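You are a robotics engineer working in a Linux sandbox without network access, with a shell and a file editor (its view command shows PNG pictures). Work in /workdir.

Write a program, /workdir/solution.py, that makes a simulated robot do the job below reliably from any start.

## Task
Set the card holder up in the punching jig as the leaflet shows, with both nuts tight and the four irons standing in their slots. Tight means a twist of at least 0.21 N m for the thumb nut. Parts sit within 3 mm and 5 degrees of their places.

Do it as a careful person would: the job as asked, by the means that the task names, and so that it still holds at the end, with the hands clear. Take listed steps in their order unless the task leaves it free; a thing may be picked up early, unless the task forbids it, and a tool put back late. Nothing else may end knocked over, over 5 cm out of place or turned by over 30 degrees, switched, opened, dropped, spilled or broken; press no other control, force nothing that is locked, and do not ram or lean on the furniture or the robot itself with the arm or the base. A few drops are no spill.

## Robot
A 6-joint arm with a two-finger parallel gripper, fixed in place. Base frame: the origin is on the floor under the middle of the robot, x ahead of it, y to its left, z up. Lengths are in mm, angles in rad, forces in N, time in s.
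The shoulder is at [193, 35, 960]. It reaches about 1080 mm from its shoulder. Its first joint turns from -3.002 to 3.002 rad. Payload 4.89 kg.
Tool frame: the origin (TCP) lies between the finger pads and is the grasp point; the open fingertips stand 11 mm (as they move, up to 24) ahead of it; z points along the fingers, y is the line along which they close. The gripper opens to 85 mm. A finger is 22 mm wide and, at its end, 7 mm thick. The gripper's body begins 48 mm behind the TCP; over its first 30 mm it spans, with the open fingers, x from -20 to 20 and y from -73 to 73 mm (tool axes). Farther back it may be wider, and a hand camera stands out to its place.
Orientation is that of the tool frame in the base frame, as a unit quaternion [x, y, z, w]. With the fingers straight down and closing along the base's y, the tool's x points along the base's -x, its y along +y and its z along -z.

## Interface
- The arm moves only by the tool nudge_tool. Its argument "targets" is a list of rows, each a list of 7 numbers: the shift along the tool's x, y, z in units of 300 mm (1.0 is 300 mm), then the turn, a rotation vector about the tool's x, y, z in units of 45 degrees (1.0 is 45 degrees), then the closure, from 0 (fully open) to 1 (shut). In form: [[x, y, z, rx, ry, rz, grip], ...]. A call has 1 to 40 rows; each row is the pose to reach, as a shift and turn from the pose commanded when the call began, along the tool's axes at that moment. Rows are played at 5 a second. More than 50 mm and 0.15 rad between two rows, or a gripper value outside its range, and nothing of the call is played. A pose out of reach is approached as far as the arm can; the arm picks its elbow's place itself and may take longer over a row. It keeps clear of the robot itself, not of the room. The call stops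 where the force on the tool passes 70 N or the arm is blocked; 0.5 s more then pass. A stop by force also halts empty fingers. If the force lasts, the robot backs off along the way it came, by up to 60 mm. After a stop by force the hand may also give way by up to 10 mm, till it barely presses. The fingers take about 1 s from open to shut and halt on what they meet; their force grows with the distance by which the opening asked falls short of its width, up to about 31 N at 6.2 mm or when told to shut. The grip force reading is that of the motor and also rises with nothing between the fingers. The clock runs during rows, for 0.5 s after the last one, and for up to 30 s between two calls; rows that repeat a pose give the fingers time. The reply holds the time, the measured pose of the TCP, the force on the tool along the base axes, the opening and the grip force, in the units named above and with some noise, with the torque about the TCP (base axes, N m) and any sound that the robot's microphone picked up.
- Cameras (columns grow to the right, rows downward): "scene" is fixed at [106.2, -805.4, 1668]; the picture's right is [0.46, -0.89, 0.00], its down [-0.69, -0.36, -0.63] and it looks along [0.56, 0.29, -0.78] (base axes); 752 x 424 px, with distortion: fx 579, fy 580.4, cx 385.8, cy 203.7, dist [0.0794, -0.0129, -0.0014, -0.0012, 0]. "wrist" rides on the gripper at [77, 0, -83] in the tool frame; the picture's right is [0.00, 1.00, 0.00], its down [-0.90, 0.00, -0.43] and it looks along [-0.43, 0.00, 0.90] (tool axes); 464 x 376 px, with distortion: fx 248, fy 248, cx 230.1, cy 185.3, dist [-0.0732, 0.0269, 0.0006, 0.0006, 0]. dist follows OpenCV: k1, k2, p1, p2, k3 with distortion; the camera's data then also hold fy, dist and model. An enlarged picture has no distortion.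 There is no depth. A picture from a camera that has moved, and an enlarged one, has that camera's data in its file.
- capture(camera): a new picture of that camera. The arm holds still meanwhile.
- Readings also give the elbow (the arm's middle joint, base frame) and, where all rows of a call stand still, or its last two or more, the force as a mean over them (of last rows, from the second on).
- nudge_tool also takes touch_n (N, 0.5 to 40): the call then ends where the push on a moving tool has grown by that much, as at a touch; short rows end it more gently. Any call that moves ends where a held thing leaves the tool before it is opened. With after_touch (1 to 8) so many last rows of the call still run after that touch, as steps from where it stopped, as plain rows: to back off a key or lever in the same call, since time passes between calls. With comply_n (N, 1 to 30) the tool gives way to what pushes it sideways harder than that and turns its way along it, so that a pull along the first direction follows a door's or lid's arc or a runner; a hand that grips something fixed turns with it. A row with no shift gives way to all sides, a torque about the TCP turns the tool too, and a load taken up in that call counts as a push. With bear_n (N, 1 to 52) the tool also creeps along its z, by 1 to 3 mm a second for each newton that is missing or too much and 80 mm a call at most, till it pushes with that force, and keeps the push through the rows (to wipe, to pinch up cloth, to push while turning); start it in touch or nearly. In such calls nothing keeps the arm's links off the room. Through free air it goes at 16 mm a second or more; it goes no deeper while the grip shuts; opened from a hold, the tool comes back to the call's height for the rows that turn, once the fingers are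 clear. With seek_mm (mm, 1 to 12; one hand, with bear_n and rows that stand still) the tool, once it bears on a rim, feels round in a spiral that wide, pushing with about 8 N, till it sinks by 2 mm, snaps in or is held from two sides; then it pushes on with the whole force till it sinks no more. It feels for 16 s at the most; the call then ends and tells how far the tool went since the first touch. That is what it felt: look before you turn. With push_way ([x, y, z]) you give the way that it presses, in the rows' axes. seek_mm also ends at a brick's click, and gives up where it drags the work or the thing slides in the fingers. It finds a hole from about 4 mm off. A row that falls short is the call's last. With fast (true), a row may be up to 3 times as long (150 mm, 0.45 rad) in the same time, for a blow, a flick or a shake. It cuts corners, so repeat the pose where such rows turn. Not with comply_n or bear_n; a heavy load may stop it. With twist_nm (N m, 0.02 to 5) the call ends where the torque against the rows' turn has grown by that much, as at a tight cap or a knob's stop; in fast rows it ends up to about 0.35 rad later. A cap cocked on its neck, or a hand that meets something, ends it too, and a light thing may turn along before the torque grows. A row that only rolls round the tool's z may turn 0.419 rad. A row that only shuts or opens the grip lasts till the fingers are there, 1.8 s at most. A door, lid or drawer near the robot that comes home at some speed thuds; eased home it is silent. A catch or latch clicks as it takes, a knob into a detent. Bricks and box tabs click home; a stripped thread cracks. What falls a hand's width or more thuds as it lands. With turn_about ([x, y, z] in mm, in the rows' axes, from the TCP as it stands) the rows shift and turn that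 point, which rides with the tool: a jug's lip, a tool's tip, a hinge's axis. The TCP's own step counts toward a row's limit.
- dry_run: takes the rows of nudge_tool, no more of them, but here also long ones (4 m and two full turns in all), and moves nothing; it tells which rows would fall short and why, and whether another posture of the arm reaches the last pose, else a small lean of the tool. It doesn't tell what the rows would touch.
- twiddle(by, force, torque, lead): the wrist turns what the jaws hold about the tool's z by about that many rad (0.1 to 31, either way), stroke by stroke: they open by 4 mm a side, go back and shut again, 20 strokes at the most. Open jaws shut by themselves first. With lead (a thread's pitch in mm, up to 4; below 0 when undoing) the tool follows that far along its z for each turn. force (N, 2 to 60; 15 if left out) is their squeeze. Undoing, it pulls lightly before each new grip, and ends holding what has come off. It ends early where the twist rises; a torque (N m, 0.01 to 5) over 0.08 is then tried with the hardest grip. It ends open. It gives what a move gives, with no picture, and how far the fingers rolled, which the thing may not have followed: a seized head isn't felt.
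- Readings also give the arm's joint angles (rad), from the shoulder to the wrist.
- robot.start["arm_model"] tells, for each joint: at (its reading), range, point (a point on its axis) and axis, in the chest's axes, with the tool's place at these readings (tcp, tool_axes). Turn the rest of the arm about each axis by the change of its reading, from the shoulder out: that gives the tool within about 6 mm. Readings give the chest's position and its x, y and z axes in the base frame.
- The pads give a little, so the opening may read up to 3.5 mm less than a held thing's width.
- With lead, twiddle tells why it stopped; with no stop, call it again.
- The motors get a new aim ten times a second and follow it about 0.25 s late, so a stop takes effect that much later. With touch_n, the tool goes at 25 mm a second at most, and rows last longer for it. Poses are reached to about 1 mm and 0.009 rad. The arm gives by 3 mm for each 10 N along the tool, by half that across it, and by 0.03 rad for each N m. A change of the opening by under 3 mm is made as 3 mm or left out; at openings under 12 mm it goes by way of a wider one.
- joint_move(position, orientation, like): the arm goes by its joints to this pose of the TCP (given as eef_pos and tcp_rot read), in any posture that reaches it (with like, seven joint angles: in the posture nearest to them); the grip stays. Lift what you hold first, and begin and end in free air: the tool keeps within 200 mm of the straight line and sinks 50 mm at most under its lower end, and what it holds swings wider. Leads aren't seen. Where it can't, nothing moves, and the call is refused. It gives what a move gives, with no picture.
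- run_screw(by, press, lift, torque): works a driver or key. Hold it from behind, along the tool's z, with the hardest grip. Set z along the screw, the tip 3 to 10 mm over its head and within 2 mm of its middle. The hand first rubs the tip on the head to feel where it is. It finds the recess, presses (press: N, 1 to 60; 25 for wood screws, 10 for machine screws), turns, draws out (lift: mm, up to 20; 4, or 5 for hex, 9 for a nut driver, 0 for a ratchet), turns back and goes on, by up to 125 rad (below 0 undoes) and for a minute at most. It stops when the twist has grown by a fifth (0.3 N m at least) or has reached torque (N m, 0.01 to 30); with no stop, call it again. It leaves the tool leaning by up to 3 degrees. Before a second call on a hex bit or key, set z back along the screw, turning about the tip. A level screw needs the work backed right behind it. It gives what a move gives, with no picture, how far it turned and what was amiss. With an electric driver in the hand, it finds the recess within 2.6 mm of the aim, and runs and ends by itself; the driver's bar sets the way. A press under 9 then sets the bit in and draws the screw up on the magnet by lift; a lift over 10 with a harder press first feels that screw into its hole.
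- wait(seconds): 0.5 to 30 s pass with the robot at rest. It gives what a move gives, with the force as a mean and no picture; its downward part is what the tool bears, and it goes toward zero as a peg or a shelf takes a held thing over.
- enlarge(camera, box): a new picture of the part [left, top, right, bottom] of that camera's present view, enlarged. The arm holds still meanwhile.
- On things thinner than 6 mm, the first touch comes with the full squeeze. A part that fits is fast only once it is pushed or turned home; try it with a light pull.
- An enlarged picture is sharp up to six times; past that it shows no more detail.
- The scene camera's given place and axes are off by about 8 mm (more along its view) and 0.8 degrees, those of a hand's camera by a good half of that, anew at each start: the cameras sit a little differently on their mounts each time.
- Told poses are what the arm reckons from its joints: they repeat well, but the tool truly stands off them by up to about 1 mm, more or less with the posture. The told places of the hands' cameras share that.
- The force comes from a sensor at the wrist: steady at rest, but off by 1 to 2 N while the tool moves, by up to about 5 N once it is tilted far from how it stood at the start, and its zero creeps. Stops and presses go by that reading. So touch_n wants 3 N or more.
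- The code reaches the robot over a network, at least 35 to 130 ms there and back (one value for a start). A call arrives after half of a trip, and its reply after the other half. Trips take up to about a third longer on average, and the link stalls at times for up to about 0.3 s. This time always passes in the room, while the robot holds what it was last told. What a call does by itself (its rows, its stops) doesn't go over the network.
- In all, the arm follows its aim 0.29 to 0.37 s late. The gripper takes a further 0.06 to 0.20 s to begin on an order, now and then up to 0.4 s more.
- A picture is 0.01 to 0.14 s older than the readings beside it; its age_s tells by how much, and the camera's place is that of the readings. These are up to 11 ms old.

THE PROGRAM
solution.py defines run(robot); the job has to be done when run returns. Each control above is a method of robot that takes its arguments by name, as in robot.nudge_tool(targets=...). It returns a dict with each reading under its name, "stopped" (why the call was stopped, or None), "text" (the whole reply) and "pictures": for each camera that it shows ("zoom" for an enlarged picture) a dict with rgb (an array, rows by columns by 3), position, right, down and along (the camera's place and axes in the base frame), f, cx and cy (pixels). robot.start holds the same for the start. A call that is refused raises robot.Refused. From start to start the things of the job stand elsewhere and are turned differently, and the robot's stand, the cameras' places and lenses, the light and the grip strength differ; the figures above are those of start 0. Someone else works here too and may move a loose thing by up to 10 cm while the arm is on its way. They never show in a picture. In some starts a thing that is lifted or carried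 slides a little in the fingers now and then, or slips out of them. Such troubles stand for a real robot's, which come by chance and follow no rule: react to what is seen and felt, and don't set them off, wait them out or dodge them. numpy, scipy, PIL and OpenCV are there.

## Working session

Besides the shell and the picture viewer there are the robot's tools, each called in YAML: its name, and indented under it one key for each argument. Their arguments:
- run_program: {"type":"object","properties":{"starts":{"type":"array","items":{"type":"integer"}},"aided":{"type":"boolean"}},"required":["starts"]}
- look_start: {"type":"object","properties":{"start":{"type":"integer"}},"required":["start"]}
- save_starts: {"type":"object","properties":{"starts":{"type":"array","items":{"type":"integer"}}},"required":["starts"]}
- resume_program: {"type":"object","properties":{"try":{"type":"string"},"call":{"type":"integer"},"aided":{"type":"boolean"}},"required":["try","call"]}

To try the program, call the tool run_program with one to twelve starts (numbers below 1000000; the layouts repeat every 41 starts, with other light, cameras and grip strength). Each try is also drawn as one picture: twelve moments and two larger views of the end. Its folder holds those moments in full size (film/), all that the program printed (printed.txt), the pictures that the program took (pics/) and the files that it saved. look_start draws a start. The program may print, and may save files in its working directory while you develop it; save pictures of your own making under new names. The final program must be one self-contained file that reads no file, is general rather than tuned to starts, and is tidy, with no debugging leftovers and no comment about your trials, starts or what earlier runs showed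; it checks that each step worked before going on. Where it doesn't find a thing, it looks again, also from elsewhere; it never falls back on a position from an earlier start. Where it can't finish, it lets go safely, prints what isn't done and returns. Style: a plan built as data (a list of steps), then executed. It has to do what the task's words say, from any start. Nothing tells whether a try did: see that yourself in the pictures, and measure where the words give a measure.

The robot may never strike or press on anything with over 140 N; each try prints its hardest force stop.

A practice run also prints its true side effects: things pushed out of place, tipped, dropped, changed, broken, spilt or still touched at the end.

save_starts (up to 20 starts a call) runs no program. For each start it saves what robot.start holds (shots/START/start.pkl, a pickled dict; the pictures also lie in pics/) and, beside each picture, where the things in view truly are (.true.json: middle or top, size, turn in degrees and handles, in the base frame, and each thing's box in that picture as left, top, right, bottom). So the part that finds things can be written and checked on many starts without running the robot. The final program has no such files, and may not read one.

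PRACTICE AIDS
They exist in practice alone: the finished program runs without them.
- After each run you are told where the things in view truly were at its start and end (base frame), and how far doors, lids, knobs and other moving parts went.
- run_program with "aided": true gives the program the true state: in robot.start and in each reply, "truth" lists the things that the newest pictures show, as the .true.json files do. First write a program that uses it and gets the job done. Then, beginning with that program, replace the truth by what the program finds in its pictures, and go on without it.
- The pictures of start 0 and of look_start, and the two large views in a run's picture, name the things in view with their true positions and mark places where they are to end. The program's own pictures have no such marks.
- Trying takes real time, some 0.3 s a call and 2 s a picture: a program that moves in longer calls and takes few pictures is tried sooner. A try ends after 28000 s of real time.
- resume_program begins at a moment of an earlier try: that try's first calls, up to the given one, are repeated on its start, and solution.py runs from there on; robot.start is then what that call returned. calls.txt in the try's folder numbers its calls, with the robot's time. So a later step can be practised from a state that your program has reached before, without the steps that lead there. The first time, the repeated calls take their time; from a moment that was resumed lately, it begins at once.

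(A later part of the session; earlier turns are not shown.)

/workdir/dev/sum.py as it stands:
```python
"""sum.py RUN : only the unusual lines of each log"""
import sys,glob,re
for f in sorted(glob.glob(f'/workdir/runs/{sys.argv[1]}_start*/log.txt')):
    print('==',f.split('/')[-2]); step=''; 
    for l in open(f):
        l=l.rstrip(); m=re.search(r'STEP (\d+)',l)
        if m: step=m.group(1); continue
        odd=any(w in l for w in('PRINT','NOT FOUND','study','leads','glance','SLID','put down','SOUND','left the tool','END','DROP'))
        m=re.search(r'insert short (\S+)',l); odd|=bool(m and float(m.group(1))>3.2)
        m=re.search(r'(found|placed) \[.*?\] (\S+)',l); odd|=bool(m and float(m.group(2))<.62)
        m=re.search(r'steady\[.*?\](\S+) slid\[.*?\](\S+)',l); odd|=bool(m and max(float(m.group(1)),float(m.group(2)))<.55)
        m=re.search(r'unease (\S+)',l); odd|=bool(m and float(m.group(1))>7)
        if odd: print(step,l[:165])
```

```bash
cd /workdir && python3 dev/sum.py 029 | grep -v 'STOP\|DROP\|glance iron' | cut -c1-150 | sed 's/PRINT lay the//; s/the arm stopped: INJECTED: the held thing//'
```

```text
== 029_start0
1  45   81s  punching pad:  left the tool
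1  52   86s  leads 774,-145,t0 725,-336,t0 823,-343,t0 775,-142,t0
1  58   94s  study [773.6 -144.8 768.1 y37.8 t0.0] -> OK [774.8 -143.5 765.8 y38.4 t5.2] 0.86 T[-1.3  0.4 -5.9] y1 t5
1  61   99s  found [774.5 -143.1 765.8 y38.5 t5.2] 0.51 T[-1.1 -0.  -5.8] y1 t5
2  98  163s  tan back panel: the tan back panel has left the fingers
2 106  173s  study [776.8 -340.6 776.1 y-5.2 t0.0] -> OK [776.5 -341.1 776.9 y-4.9 t0.3] 0.83 T[-1.5  1.1 -0.9] y-0 t0
3 116  191s  brown pocket panel:  left the tool
3 123  197s  leads 657,-162,t0 789,-298,t0 768,-296,t0 785,-334,t0
3 129  204s  study [657.2 -162.5 760.1 y-99.7 t0.0] -> OK [655.3 -163.2 764.6 y-99.5 t1.7] 0.97 T[-2.3  1.2  0.4] y1 t0
3 129  204s  grasp unease 7.2 lean 0.45 wrist 1.4
4 164  265s    SOUND heard: thud
4 164  265s  clear guide plate:  left the tool
4 171  272s  leads 711,-469,t0
4 177  280s  study [711.5 -469.1 784.2 y-61.9 t0.0] -> OK [712.8 -471.5 785.3 y-60.6 t8.1] 0.91 T[ -0.9   0.5 -11.3] y-0 t8
4 190  303s  glance punching jig 0.25 [-0.4 0.8 0.0 y-0.4 t0.0]
4 202  322s  insert short 20.6 [-0.3  0.7] [-0.2, 0.7, -1.5]
4 207  327s  glance punching jig 0.14 [0.0 0.3 0.0 y-0.0 t0.0]
4 223  358s END real 317s
== 029_start2
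1  43   70s  glance punching jig 0.33 [0.1 -0.3 0.0 y-0.2 t0.0]
1  49   78s  punching pad: the punching pad has left the fingers
1  57   88s  study [630.4 -244.0 774.1 y-172.7 t0.0] -> OK [630.7 -244.1 774.3 y-172.1 t0.3] 0.86 T[-0.7  0.1 -0.3] y0 t0
2  66  104s  tan back panel:  left the tool
2  73  109s  leads 605,4,t0
2  79  116s  study [605.3 3.8 760.1 y-89.4 t0.0] -> OK [604.0 2.9 765.9 y-89.9 t2.0] 0.98 T[-0.9  0.1 -1.9] y-0 t2
3 108  167s  brown pocket panel:  left the tool
3 116  177s  study [628.7 -229.7 778.1 y-172.5 t0.0] -> OK [628.0 -227.2 782.9 y-169.6 t13.8] 0.58 T[ 0.  -0.1 -4.9] y-0 t13
3 116  177s  grasp unease 29.0 lean 0.51 wrist -0.8
3 130  197s  brown pocket panel: the brown pocket panel is not in the fingers as it should be
3 138  213s  put down [605.6 162.3 757.2 y-98.1 t0.1]
3 144  221s  study [605.6 162.3 757.2 y-98.1 t0.1] -> no [608.4 177.7 767.2 y-97.8 t0.3] 0.00 T[  18.6 -403.7   10.8] y-69 t5
3 150  225s  leads
3 156  229s  leads 897,33,t0 841,60,t0 862,52,t0
3 162  236s  study [897.5 32.7 760.1 y151.3 t0.0] -> no [893.6 33.4 773.3 y151.8 t14.6] 0.25 T[-266.5 -259.2    4.6] y41 t5
3 168  243s  study [841.1 59.9 760.1 y154.7 t0.0] -> no [838.5 58.1 767.0 y154.9 t12.4] 0.25 T[-211.7 -284.3   11. ] y38 t5
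3 173  248s  study [862.0 51.5 760.1 y154.7 t0.0] -> no [842.4 56.7 766.4 y156.3 t15.4] 0.23 T[-215.5 -283.    11.6] y37 t5
3 179  253s  leads
3 185  258s  leads
3 191  263s  leads 493,-123,t0 493,-100,t0 589,-178,t0 614,-167,t0
3 197  270s  study [492.8 -123.4 760.1 y-85.9 t0.0] -> no [488.5 -126.0 757.9 y-90.1 t11.3] 0.22 T[ 138.7 -100.    20.1] y-77 t5
3 203  276s  study [492.8 -100.4 760.1 y-89.4 t0.0] -> no [490.0 -124.9 749.5 y-89.6 t3.4] 0.22 T[ 137.1 -101.1   28.5] y-77 t5
3 209  283s  study [588.8 -177.7 760.1 y178.8 t0.0] -> no [589.2 -178.4 755.3 y-175.5 t6.5] 0.21 T[ 37.8 -47.7  22.6] y9 t5
3 215  289s  study [614.0 -167.2 760.1 y10.3 t0.0] -> no [595.5 -171.3 759.4 y1.1 t13.7] 0.25 T[ 31.7 -54.7  18.6] y12 t5
3 221  296s  leads
3 227  304s  study [570.9 -85.2 764.6 y-97.9 t0.0] -> no [564.2 -97.4 777.6 y-107.2 t7.6] 0.04 T[  62.8 -128.7    0.4] y-60 t5
3 232  310s  study [628.5 -229.9 778.1 y-172.5 t0.0] -> OK [627.9 -225.4 783.1 y-167.2 t4.8] 0.80 T[-1.  -0.6 -5.1] y0 t5
3 232  310s  grasp unease 12.4 lean 0.37 wrist -0.7
3 235  315s  found [627.7 -225.4 782.9 y-166.9 t4.8] 0.60 T[-0.7 -0.6 -4.9] y-0 t5
4 269  366s  glance punching jig 0.34 [-0.1 0.1 0.0 y-0.2 t0.0]
4 275  374s  clear guide plate: the clear guide plate has left the fingers
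4 283  384s  study [630.7 -244.2 804.2 y-172.7 t0.0] -> OK [630.6 -243.9 804.1 y-172.0 t0.2] 0.89 T[-0.7 -0.  -2. ] y-0 t0
4 284  387s END real 341s
== 029_start3
1  46   75s  held SLID steady[-3.5 1.5 -0.2 y-0.3 t2.0]0.58 slid[0.3 -0.0 -4.6 y0.1 t0.4]0.76 gap 64.1 T[ 0.1 -0.9  0.1] y1 t0
1  54   88s  punching pad: the punching pad has left the fingers
1  62   98s  study [680.8 -377.5 773.5 y27.4 t0.0] -> OK [681.1 -377.7 773.9 y27.6 t0.4] 0.84 T[-0.2 -1.3  0.1] y0 t0
2  70  113s  tan back panel:  left the tool
2  78  123s  study [660.7 -60.1 764.4 y-83.0 t0.0] -> OK [660.0 -59.3 765.0 y-80.9 t0.1] 1.00 T[-0.  -0.7  0. ] y-0 t0
3 120  190s  brown pocket panel: the brown pocket panel has left the fingers
3 128  200s  study [687.6 -390.2 777.5 y27.5 t0.0] -> OK [688.1 -390.0 776.6 y27.5 t3.0] 0.73 T[-1.1 -0.9  1.4] y1 t0
4 139  221s  clear guide plate:  left the tool
4 147  230s  study [681.0 -377.5 803.6 y27.5 t0.0] -> no [690.9 -394.7 784.8 y30.2 t6.8] 0.15 T[ 10.6 -89.7  -3.8] y-31 t4
4 153  234s  leads 704,-484,t0
4 159  241s  study [703.7 -484.5 783.6 y0.0 t0.0] -> OK [703.2 -482.1 787.4 y-1.3 t3.2] 0.74 T[-0.5 -0.9 -6.4] y0 t4
4 173  260s  held  steady[0.1 0.1 -0.1 y-0.2 t0.7]0.50 slid[0.0 0.1 -0.2 y-0.2 t0.8]0.50 gap 19.6 T[-0.2 -1.5 -2.7] y-0 t1
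4 181  276s END real 251s
== 029_start6
1  41   75s  punching pad:  left the tool
1  49   85s  study [676.5 -223.2 773.9 y-99.1 t0.0] -> no [689.5 -244.8 781.9 y-103.1 t11.1] 0.25 T[-11.7 134.3 -22. ] y50 t10
1  55   88s  leads 679,-111,t0 681,-111,t0 668,-272,t0
1  61   95s  study [679.3 -111.2 767.9 y-51.6 t0.0] -> OK [677.4 -109.8 770.0 y-52.6 t9.6] 0.94 T[ -0.3  -0.4 -10.1] y-0 t10
2  92  147s  tan back panel:  left the tool
2 100  157s  study [676.6 -222.8 775.9 y-99.0 t0.0] -> OK [676.2 -223.0 773.8 y-99.1 t4.6] 0.52 T[-22.2 126.  -21.8] y6 t9
3 109  174s  brown pocket panel:  left the tool
3 118  186s  study [662.4 -220.5 777.9 y-99.0 t0.0] -> OK [650.2 -206.6 782.3 y-82.7 t7.7] 0.88 T[-0.2 -0.6 -6.3] y-0 t8
3 118  186s  grasp unease 12.9 lean 0.32 wrist 1.0
3 145  222s  brown pocket panel: the brown pocket panel does not sit in its place
3 153  234s  study [661.8 -220.1 780.5 y-99.1 t0.8] -> OK [662.4 -220.1 780.1 y-98.9 t5.5] 0.79 T[-0.4 -1.  -4.1] y-0 t6
4 167  255s  glance punching jig 0.34 [9.1 0.3 0.0 y0.0 t0.0]
4 169  258s  clear guide plate:  left the tool
4 177  267s  study [676.3 -222.9 804.0 y-99.1 t0.0] -> OK [692.6 -231.4 815.1 y-110.5 t18.7] 0.62 T[  1.3  -1.  -13.7] y0 t19
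4 188  283s  glance punching jig 0.34 [10.5 0.0 0.0 y-0.0 t0.0]
4 204  310s END real 277s
== 029_start7
1  51   84s  punching pad:  left the tool
1  58   90s  leads 601,86,t0
1  64   97s  study [601.1 85.5 768.0 y-79.1 t0.0] -> OK [600.0 86.2 770.1 y-82.7 t7.4] 0.67 T[ 1.6  0.3 -5.2] y-0 t6
1  67  102s  found [600.4 86.6 769.9 y-82.7 t7.4] 0.47 T[ 1.1 -0.1 -5. ] y-0 t6
1  78  120s  held  steady[-0.1 -1.4 0.3 y0.5 t1.0]0.48 slid[-0.2 -1.0 0.9 y0.1 t2.1]0.43 gap 64.5 T[ 1.   0.1 -3.2] y-1 t4
1  83  131s  insert short 8.4 [-0.2 -0. ] [-0.8, -0.4, -1.3]
2 110  175s  glance punching jig 0.34 [0.2 0.1 0.0 y-0.1 t0.0]
2 113  178s  tan back panel: the tan back panel has left the fingers
2 121  188s  study [669.4 -309.6 776.0 y-89.9 t0.0] -> OK [675.5 -310.2 782.0 y-89.0 t8.7] 0.87 T[ 0.4  0.2 -6. ] y-0 t9
2 121  188s  grasp unease 14.5 lean 0.48 wrist 0.7
3 148  231s  brown pocket panel:  left the tool
3 156  241s  study [596.7 -122.4 764.7 y-81.0 t0.0] -> OK [592.5 -122.5 764.7 y-80.9 t0.8] 0.97 T[ 0.5 -0.5  0.3] y-0 t0
4 186  290s  clear guide plate:  left the tool
4 194  300s  study [669.4 -309.4 804.1 y-89.9 t0.0] -> OK [669.7 -310.3 803.6 y-89.8 t0.9] 0.91 T[ 0.1  0.4 -1.5] y-0 t0
4 195  303s END real 269s
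== 029_start9
1  40   67s  punching pad:  left the tool
1  48   78s  study [710.5 135.4 765.1 y-80.1 t0.0] -> OK [710.2 136.1 765.9 y-80.3 t4.2] 0.68 T[ 1.5 -0.1 -1. ] y0 t0
1  51   83s  found [711.0 136.2 765.3 y-80.4 t4.2] 0.47 T[ 0.6 -0.2 -0.3] y0 t0
1  60  100s  glance punching jig 0.28 [-0.4 0.1 0.0 y0.1 t0.0]
2  81  136s  tan back panel:  left the tool
2  89  144s  leads 778,-136,t0 782,-139,t0
2  95  150s  study [778.0 -136.2 760.0 y-89.4 t0.0] -> OK [779.5 -138.0 765.9 y-90.1 t4.8] 0.92 T[ 0.6 -0.  -4.9] y0 t5
2  95  150s  grasp unease 22.5 lean 0.45 wrist 1.1
2 109  171s  held  steady[-0.0 -0.2 0.8 y0.4 t1.8]0.50 slid[0.0 -0.3 1.1 y0.4 t1.3]0.47 gap 68.0 T[ 0.7  0.7 -1.4] y-0 t1
3 137  214s  brown pocket panel: the brown pocket panel has left the fingers
3 145  225s  study [755.3 -309.6 778.0 y-89.9 t0.0] -> OK [755.8 -309.8 777.6 y-91.0 t1.4] 0.70 T[ 0.2 -0.2  0.4] y0 t0
4 169  263s  clear guide plate: the clear guide plate has left the fingers
4 177  272s  study [769.6 -310.2 804.1 y-89.9 t0.0] -> OK [769.7 -310.2 804.6 y-89.8 t0.9] 0.87 T[ 0.1  0.2 -2.5] y-0 t0
4 178  275s END real 245s
```

```bash
cd /workdir && wc -l src/*.py && cat src/a_*.py src/b_*.py
```

```text
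   83 src/a_head.py
  175 src/b_arm.py
  218 src/c_eye.py
   93 src/d_search.py
  257 src/e_things.py
  314 src/f_bench.py
  355 src/g_work.py
 1495 total
"""Set the card holder up in the punching jig, in the order that the leaflet shows.

Lengths are in mm and angles in rad. A pose is a 4x4 matrix. A part's frame lies in the
middle of its top face, with x along its long side and z up.
"""
import math
from contextlib import suppress
from dataclasses import dataclass, replace
from functools import lru_cache
from itertools import product

import cv2
import numpy as np
from scipy.ndimage import gaussian_filter1d
from scipy.spatial.distance import cdist
from scipy.spatial.transform import Rotation


class Trouble(Exception):
    """A step did not work as it should."""


# ---------------------------------------------------------------- geometry

UP = np.array([0.0, 0.0, 1.0])


def wrap(angle, period=2 * math.pi):
    return (angle + period / 2) % period - period / 2


def unit(vectors):
    return vectors / (np.linalg.norm(vectors, axis=-1, keepdims=True) + 1e-12)


def turned(vector):
    return cv2.Rodrigues(np.asarray(vector, float))[0]


def turn_of(matrix):
    return Rotation.from_matrix(matrix).as_rotvec()


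def frame(place, axes):
    pose = np.eye(4)
    pose[:3, :3], pose[:3, 3] = axes, place
    return pose


def level(x, y, z, yaw=0.0):
    return frame((x, y, z), turned((0, 0, yaw)))


def carry(pose, points):
    return np.asarray(points, float) @ pose[:3, :3].T + pose[:3, 3]


def yaw_of(pose):
    return math.atan2(pose[1, 0], pose[0, 0])


def tilt_of(pose):
    return math.acos(min(1.0, pose[2, 2]))


def stepped(pose, step):
    """The pose, shifted along and turned about its own axes."""
    return pose @ frame(step[:3], turned(step[3:]))


def upright(pose, depth):
    """The pose, set upright about the point so far down its axis."""
    return level(*(carry(pose, (0, 0, -depth)) + depth * UP), yaw_of(pose))


def seen_from(base, pose):
    return np.linalg.inv(base) @ pose


def apart(a, b):
    """Level distance between two poses."""
    return float(np.linalg.norm(a[:2, 3] - b[:2, 3]))


# ---------------------------------------------------------------- the arm

FINGERS_DOWN = frame((0, 0, 0), np.diag([-1.0, 1.0, -1.0]))
FULL_GAP = 85.0
WRIST_RANGE = 2.95
WRIST_BACK, WRIST_LINK, STRETCH = 242.0, 100.0, 810.0


def tip_reach(gap):
    """How far the fingertips stand ahead of the TCP at this opening."""
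    return float(np.interp(gap, (0, 15, 30, 50, 60, 70.4, 78, 85), (24, 24.2, 23.7, 21.2, 19.1, 16.2, 13.6, 10.9)))


def tool_at(place, yaw, lean=0.0):
    """Fingers down, or leaning the way of yaw; the hand camera stands behind the TCP and looks that way."""
    return stepped(level(*place, yaw), (0, 0, 0, 0, -lean, 0)) @ FINGERS_DOWN


def heading(tool):
    return math.atan2(-tool[0, 1], tool[1, 1])


def lean_of(tool):
    return math.acos(min(1.0, -tool[2, 2]))


def raised(pose, height):
    return level(0, 0, height) @ pose


def at_height(pose, z):
    return raised(pose, z - pose[2, 3])


class Arm:
    """Moves to poses in the base frame. Rows count from the commanded pose, which is not
    told, so a small Kalman filter keeps track of it from the measured ones."""

    SCATTER = np.diag([0.35 ** 2] * 2 + [0.6 ** 2] + [0.003 ** 2] * 3)

    def __init__(self, robot):
        self.robot = robot
        model = robot.start["arm_model"]
        self.axis = np.array(model["point"][0][:2]) + robot.start["chest position"][:2]
        self.shoulder_z = robot.start["chest position"][2]
        self.side = abs(np.dot(np.subtract(model["tcp"], model["point"][0]), model["axis"][1]))
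        self.opening = robot.start["finger_gap"]
        self.lost_at = None
        self.read(robot.start)
        self.resync()

    def read(self, reply):
        self.reply = reply
        self.pose = frame(reply["eef_pos"], Rotation.from_quat(reply["tcp_rot"]).as_matrix())
        self.gap = reply["finger_gap"]
        self.twist = reply["moment"][2]
        self.joints = reply["joint angles"]
        return reply

    def resync(self):
        self.aim, self.doubt = self.pose.copy(), 4 * self.SCATTER

    def polar(self, place):
        x, y = np.asarray(place)[:2] - self.axis
        return math.hypot(x, y), math.atan2(y, x)

    def shoulder_turn(self, place):
        radius, bearing = self.polar(place)
        return bearing - math.asin(min(1.0, self.side / radius))

    def wrist(self, tool):
        """The middles of the wrist's outer and inner joint, and the inner one's axis."""
        outer = carry(tool, (0, 0, -WRIST_BACK))
        turn = self.shoulder_turn(outer)
        across = np.array([-math.sin(turn), math.cos(turn), 0])
        return outer, outer - WRIST_LINK * unit(np.cross(tool[:3, 2], across)), across

    def wrist_turn(self, tool):
        return math.atan2(*self.wrist(tool)[2] @ tool[:3, :2])

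    def ceiling(self, tool):
        """The greatest height at which the arm reaches this place with the tool turned so."""
        _, inner, across = self.wrist(at_height(tool, 0))
        out = (inner[:2] - self.axis) @ (across[1], -across[0])
        return self.shoulder_z - inner[2] + math.sqrt(STRETCH ** 2 - out ** 2) if 150 < out < STRETCH else 0.0

    def reaches(self, tool):
        return tool[2, 3] < self.ceiling(tool) and abs(self.wrist_turn(tool)) < WRIST_RANGE

    def path(self, goal, stride):
        """Poses from the present aim to the goal: round the robot, and with the wrist in its range."""
        start = self.aim
        (r0, b0), (r1, b1) = self.polar(start[:3, 3]), self.polar(goal[:3, 3])
        b1 = b0 + wrap(b1 - b0)
        wrist_now = self.joints[6] + wrap(self.wrist_turn(start) - self.joints[6])
        swing = wrap(self.shoulder_turn(goal[:3, 3]) - self.shoulder_turn(start[:3, 3])) - self.wrist_turn(goal) + wrist_now
        swing += wrap(heading(goal) - heading(start) - swing)
        rest = turn_of((turned((0, 0, swing)) @ start[:3, :3]).T @ goal[:3, :3])
        length = math.hypot(r1 - r0, max(r0, r1) * (b1 - b0), goal[2, 3] - start[2, 3])
        count = max(1, math.ceil(length / stride), math.ceil((abs(swing) + np.linalg.norm(rest)) / 0.14))
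        shares = np.arange(1, count + 1) / count
        if count > 1 and stride > 15:
            shares = np.r_[0.4 / count, shares[:-1], 1 - 0.3 / count, 1]
        poses = []
        for s in shares:
            radius, bearing = r0 + s * (r1 - r0), b0 + s * (b1 - b0)
            place = (*(self.axis + radius * np.array([math.cos(bearing), math.sin(bearing)])),
                     start[2, 3] + s * (goal[2, 3] - start[2, 3]))
            poses.append(frame(place, turned((0, 0, s * swing)) @ start[:3, :3] @ turned(s * rest)))
        return poses

    def play(self, poses, **options):
        """One call of rows. Returns why it stopped, or None."""
        start, closure = self.aim, min(1.0, max(0.0, 1 - self.opening / FULL_GAP))
        rows = [[*map(float, step[:3, 3] / 300), *map(float, turn_of(step[:3, :3]) / (math.pi / 4)), closure]
                for step in (seen_from(start, pose) for pose in poses)]
        why = self.read(self.robot.nudge_tool(targets=rows, **options))["stopped"]
        way = poses[-1][:3, 3] - start[:3, 3]
        if why and "left the tool" in why:
            self.lost_at = self.pose
        if why and "row's line" in why and 0 < np.linalg.norm(way) and np.allclose(start[:3, :3], poses[-1][:3, :3], atol=0.01):
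            way = way / np.linalg.norm(way)
            self.aim = frame(start[:3, 3] + way * (way @ (self.pose - start)[:3, 3]), start[:3, :3])
            self.doubt[:3, :3] += np.outer(way, way)
        elif why or set(options) - {"touch_n"}:
            self.resync()
        elif np.linalg.norm((self.pose - poses[-1])[:3, 3]) > 5:
            self.resync()
            why = "it fell short"
        else:
            self.aim = poses[-1]
            if not options and any(apart(pose, start) > 1.5 or abs(pose[2, 0] - start[2, 0]) + abs(pose[2, 1] - start[2, 1]) > 0.01 for pose in poses):
                self.track(way)
        return why

    def track(self, way):
        lever = np.eye(6)
        lever[:3, 3:] = np.cross(np.eye(3), way).T
        doubt = lever @ self.doubt @ lever.T + 0.01 * self.SCATTER
        gain = doubt @ np.linalg.inv(doubt + self.SCATTER)
        step = gain @ np.r_[(self.pose - self.aim)[:3, 3], turn_of(self.pose[:3, :3] @ self.aim[:3, :3].T)]
        self.aim = frame(self.aim[:3, 3] + step[:3], turned(step[3:]) @ self.aim[:3, :3])
        self.doubt = (np.eye(6) - gain) @ doubt

    def move(self, *goals, stride=40.0, **options):
        """Go through the goals in turn. Returns why the arm stopped short, or None."""
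        for goal in goals:
            poses = self.path(goal, stride)
            size = 40 if np.allclose(goal[:3, :3], self.aim[:3, :3], atol=0.5) and len(poses) < 39 else 20
            for first in range(0, len(poses), size):
                part = poses[first:first + size]
                why = self.play(part + part[-1:], **options)
                if why:
                    return why
        return None

    def settle(self, goal, point, within):
        """The arm comes to rest up to a millimetre off its aim, and elsewhere after each little nod.
        Nod until this point of the tool stands over its place at the goal."""
        for count in range(12):
            if np.linalg.norm((carry(goal, point) - carry(self.pose, point))[:2]) < within + 0.02 * count:
                return
            nod = stepped(goal, (0, 0, 0, 0.02 * math.cos(2.4 * count), 0.02 * math.sin(2.4 * count), 0))
            self.play([nod, nod, goal, goal])

    def fingers(self, opening):
        self.opening = opening
        return self.play([self.aim] * 3)

    def twiddle(self, **options):
        why = self.read(self.robot.twiddle(**options))["stopped"]
        self.opening = self.gap
        self.resync()
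        return why
```

```bash
cd /workdir && cat src/c_*.py
```

```text
# ---------------------------------------------------------------- pictures


class View:
    """One picture, with the camera's place corrected by the error of its mount."""

    def __init__(self, picture, mount=np.zeros(6)):
        self.rgb = picture["rgb"].astype(np.float32)
        u, _, vt = np.linalg.svd(np.array([picture["right"], picture["down"], picture["along"]]).T)
        self.told = frame(picture["position"], u @ vt)
        self.focal = np.array([picture["f"], picture.get("fy", picture["f"])])
        self.centre = np.array([picture["cx"], picture["cy"]])
        self.dist = picture.get("dist", np.zeros(5))
        self.remount(mount)

    def remount(self, mount):
        self.camera = stepped(self.told, mount)
        self.eye = self.camera[:3, 3]

    def project(self, points):
        local = (np.asarray(points, float) - self.eye) @ self.camera[:3, :3]
        flat = local[..., :2] / np.maximum(local[..., 2:], 1.0)
        if np.any(self.dist):
            square = np.minimum((flat ** 2).sum(-1, keepdims=True), 2.0)
            flat = flat * (1 + self.dist[0] * square + self.dist[1] * square ** 2)
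        return flat * self.focal + self.centre

    def shows(self, pixels, margin=3):
        size = np.array(self.rgb.shape[1::-1])
        return ((pixels > margin) & (pixels < size - 1 - margin)).all(-1)

    def sample(self, pixels):
        pixels = pixels.astype(np.float32)
        return cv2.remap(self.rgb, pixels[..., 0], pixels[..., 1], cv2.INTER_LINEAR, borderMode=cv2.BORDER_REPLICATE)


def tones(rgb):
    """Log colours: steps in them do not depend on the exposure or the colour cast."""
    return np.log(rgb + 12.0)


@dataclass
class Outline:
    """Points on a part's edges, in its frame."""
    points: np.ndarray
    along: np.ndarray       # the edge's direction
    outward: np.ndarray     # away from the part
    wall: np.ndarray        # height of the wall below, whose foot is the edge seen from outside
    tints: np.ndarray = None    # mixes of log colours, one of which falls across the edge

    def hollow(self):
        return replace(self, outward=-self.outward)

    def tinted(self, *tints):
        return replace(self, tints=np.array(tints, float))

    def seen(self, eye):
        """The edges of walls that face the eye move down to the wall's foot."""
        facing = ((eye - self.points) * self.outward).sum(1) > 0
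        return replace(self, points=self.points - np.outer(facing * self.wall, UP))


class Solid:
    """A part made of convex pieces, each given by its corners. Marks are edges that show within
    its silhouette; below the cut it goes on, or is hidden."""

    def __init__(self, pieces, spacing, tints, marks=(), cut=-math.inf):
        self.pieces, self.spacing, self.tints, self.marks, self.cut = pieces, spacing, np.array(tints, float), marks, cut
        self.points, self.wall = np.concatenate(pieces), np.zeros(1)

    def seen(self, eye):
        """The silhouette from this place."""
        ahead = unit(self.points.mean(0) - eye)
        right = unit(np.cross(ahead, (0.36, 0.48, 0.8)))
        plane = np.linalg.norm(eye) * np.array([right, np.cross(right, ahead)]).T

        def flat(points):
            return (points - eye) @ plane / ((points - eye) @ ahead)[:, None]

        hulls = [piece[cv2.convexHull(flat(piece).astype(np.float32), returnPoints=False)[:, 0]] for piece in self.pieces]
        sides = [(corners, unit(np.roll(corners, -1, 0) - corners)[:, ::-1] * (1, -1)) for corners in map(flat, hulls)]
        points, along = [], []
        for k, hull in enumerate(hulls):
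            edges = np.roll(hull, -1, 0) - hull
            marks = np.r_[0, np.cumsum(np.linalg.norm(np.roll(sides[k][0], -1, 0) - sides[k][0], axis=1))]
            stops = np.arange(self.spacing / 2, marks[-1], self.spacing)
            edge = np.searchsorted(marks, stops) - 1
            spots = hull[edge] + edges[edge] * ((stops - marks[edge]) / np.diff(marks)[edge])[:, None]
            free = spots[:, 2] > self.cut
            for corners, normals in sides[:k] + sides[k + 1:]:
                free &= (flat(spots) @ normals.T - (corners * normals).sum(1)).max(1) > 0.1
            points.append(spots[free])
            along.append(unit(edges[edge][free]))
        points, along = np.concatenate(points), np.concatenate(along)
        silhouette = Outline(points, along, unit(np.cross(points - eye, along)), np.zeros(len(points)))
        return joined([silhouette, *self.marks]).tinted(*self.tints)


def slabs(*sections, at=(0, 0)):
    """The corners of level rectangles, each given by half its length and width, and its height."""
    return np.array([(at[0] + i * half_x, at[1] + j * half_y, z) for half_x, half_y, z in sections for i in (-1, 1) for j in (-1, 1)])


def drum(radius, top, foot):
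    return np.concatenate([ring(radius, 32, (0, 0, z)).points for z in (top, foot)])


def curve(points, wall=0.0, face=UP):
    """An edge through these points, running anticlockwise round a face."""
    points = np.asarray(points, float)
    along = unit(np.gradient(points, axis=0))
    return Outline(points, along, np.cross(along, face), np.full(len(points), float(wall)))


def line(a, b, spacing, margin=0.0, wall=0.0, face=UP):
    a, b = np.array(a, float), np.array(b, float)
    length = np.linalg.norm(b - a)
    shares = np.linspace(margin, length - margin, max(2, int((length - 2 * margin) / spacing) + 1)) / length
    return curve(a + shares[:, None] * (b - a), wall, face)


def joined(outlines):
    return Outline(*(np.concatenate([getattr(each, name) for each in outlines]) for name in ("points", "along", "outward", "wall")))


def box(half_x, half_y, spacing, margin, at=(0, 0, 0), wall=0.0):
    corners = np.array([(-half_x, -half_y, 0), (half_x, -half_y, 0), (half_x, half_y, 0), (-half_x, half_y, 0)]) + at
    return joined([line(corners[k - 1], corners[k], spacing, margin, wall) for k in range(4)])


def ring(radius, count, at=(0, 0, 0), wall=0.0, arc=2 * math.pi):
    angles = math.pi + ((np.arange(count) + 0.5) / count - 0.5) * arc
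    outward = np.c_[np.cos(angles), np.sin(angles), np.zeros(count)]
    return Outline(outward * radius + at, np.cross(UP, outward), outward, np.full(count, float(wall)))


def trace(view, outline, pose, reach):
    """Look for the edge within reach (mm) of each point. Returns the points, where in the picture
    their edges are, the edges' normals there, which were found, and the pixels to a mm."""
    outline = outline.seen(carry(np.linalg.inv(pose), view.eye))
    points = outline.points
    pixels = view.project(carry(pose, points))
    along = unit(view.project(carry(pose, points + 0.1 * outline.along)) - pixels)
    normals = along[:, ::-1] * (1, -1)
    normals *= np.sign(((view.project(carry(pose, points + 0.1 * outline.outward)) - pixels) * normals).sum(1))[:, None]
    scale = view.focal[0] / np.linalg.norm(pose[:3, 3] - view.eye)
    span = math.ceil(max(2.0, reach * scale))
    offsets = np.arange(-span - 3, span + 3.01, 0.5)
    across = pixels[:, None] + normals[:, None] * offsets[None, :, None]
    colours = sum(view.sample(across + k * along[:, None]) for k in (-2, -1, 0, 1, 2)) / 5
    slope = 2 * gaussian_filter1d(colours, 2.0, axis=1, order=1, mode="nearest")
    fall = (-(slope / (colours + 12.0)) @ outline.tints.T).max(2)
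    steep = np.linalg.norm(slope, axis=2)
    rows = np.arange(len(points))
    peak = (fall * np.exp(-0.5 * (offsets / span) ** 2))[:, 6:-6].argmax(1) + 6
    near = peak[:, None] + np.arange(-3, 4)
    best = near[rows, steep[rows[:, None], near].argmax(1)]
    before, top, after = (steep[rows, best + k] for k in (-1, 0, 1))
    found_at = offsets[best] + 0.5 * np.clip(0.5 * (before - after) / np.minimum(before - 2 * top + after, -1e-6), -1, 1)
    found = view.shows(pixels) & (fall[rows, peak] > 0.018) & (top > 1.5)
    return points, pixels + normals * found_at[:, None], normals, found, scale


def solve(misses, sigmas, start, softness):
    """Robust least squares; sigmas tell how far each unknown is likely to be from zero."""
    sigmas, values = np.asarray(sigmas, float), np.array(start, float)
    free = np.flatnonzero(sigmas)
    for _ in range(4):
        miss = misses(values)
        slopes = np.stack([(misses(values + 1e-3 * sigmas * (np.arange(len(sigmas)) == k)) - miss) / 1e-3 for k in free], 1)
        weights = 1 / (softness ** 2 + miss ** 2) / (1 + (miss / (3 * softness)) ** 2)
        normal = slopes.T @ (slopes * weights[:, None]) + np.eye(len(free))
        values[free] -= sigmas[free] * np.linalg.solve(normal, slopes.T @ (weights * miss) + values[free] / sigmas[free])
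    return values


def edge_misses(views, traces, pose):
    """How far (mm) the traced edges lie from where the pose puts them."""
    return np.concatenate([((view.project(carry(pose, points[found])) - edges[found]) * normals[found]).sum(1) / scale
                           for view, (points, edges, normals, found, scale) in zip(views, traces)])


def agreement(views, traces, pose):
    """The share of the outline that lies on edges, among the edges of the direction that fares worst."""
    within = max(0.35, 0.9 / min(scale for *_, scale in traces))
    ways = np.concatenate([normals[found] for _, _, normals, found, _ in traces])[np.abs(edge_misses(views, traces, pose)) < within]
    whole = np.concatenate([normals * np.where(view.shows(edges), 1.0, 0.4)[:, None] for view, (_, edges, normals, *_) in zip(views, traces)])
    return float(np.linalg.eigvals(np.linalg.solve(whole.T @ whole + 1e-6 * np.eye(2), ways.T @ ways)).real.min())


def refine(views, shape, guess, sigmas, reach, about=None):
    """Fit a shape to the pictures, by shifts and turns in its own frame or in another.
    Returns its pose and how well it agrees with them."""
    about, step = guess if about is None else about, np.zeros(6)

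    def posed(step):
        return stepped(about, step) @ seen_from(about, guess)

    for span in [reach * 0.55 ** k for k in range(8) if reach * 0.55 ** k > 0.6] + [0.6, 0.6]:
        traces = [trace(view, shape, posed(step), span) for view in views]
        step = solve(lambda values: edge_misses(views, traces, posed(values)), sigmas, step, span / 4)
    return posed(step), agreement(views, traces, posed(step))


def calibrate(views, outline, guess):
    """Find the error of the hand camera's mount, and the pose of a level part that all the views show."""
    values = np.zeros(9)

    def posed(values):
        for view in views:
            view.remount(values[:6])
        return stepped(guess, np.r_[values[6:8], 0, 0, 0, values[8]])

    for span in (9, 6, 3.5, 2, 1, 0.7):
        traces = [trace(view, outline, posed(values), span) for view in views]
        values = solve(lambda values: edge_misses(views, traces, posed(values)), [4] * 3 + [0.01] * 3 + [10, 10, 0.05], values, span / 4)
    return values[:6], posed(values), agreement(views, traces, posed(values))
```

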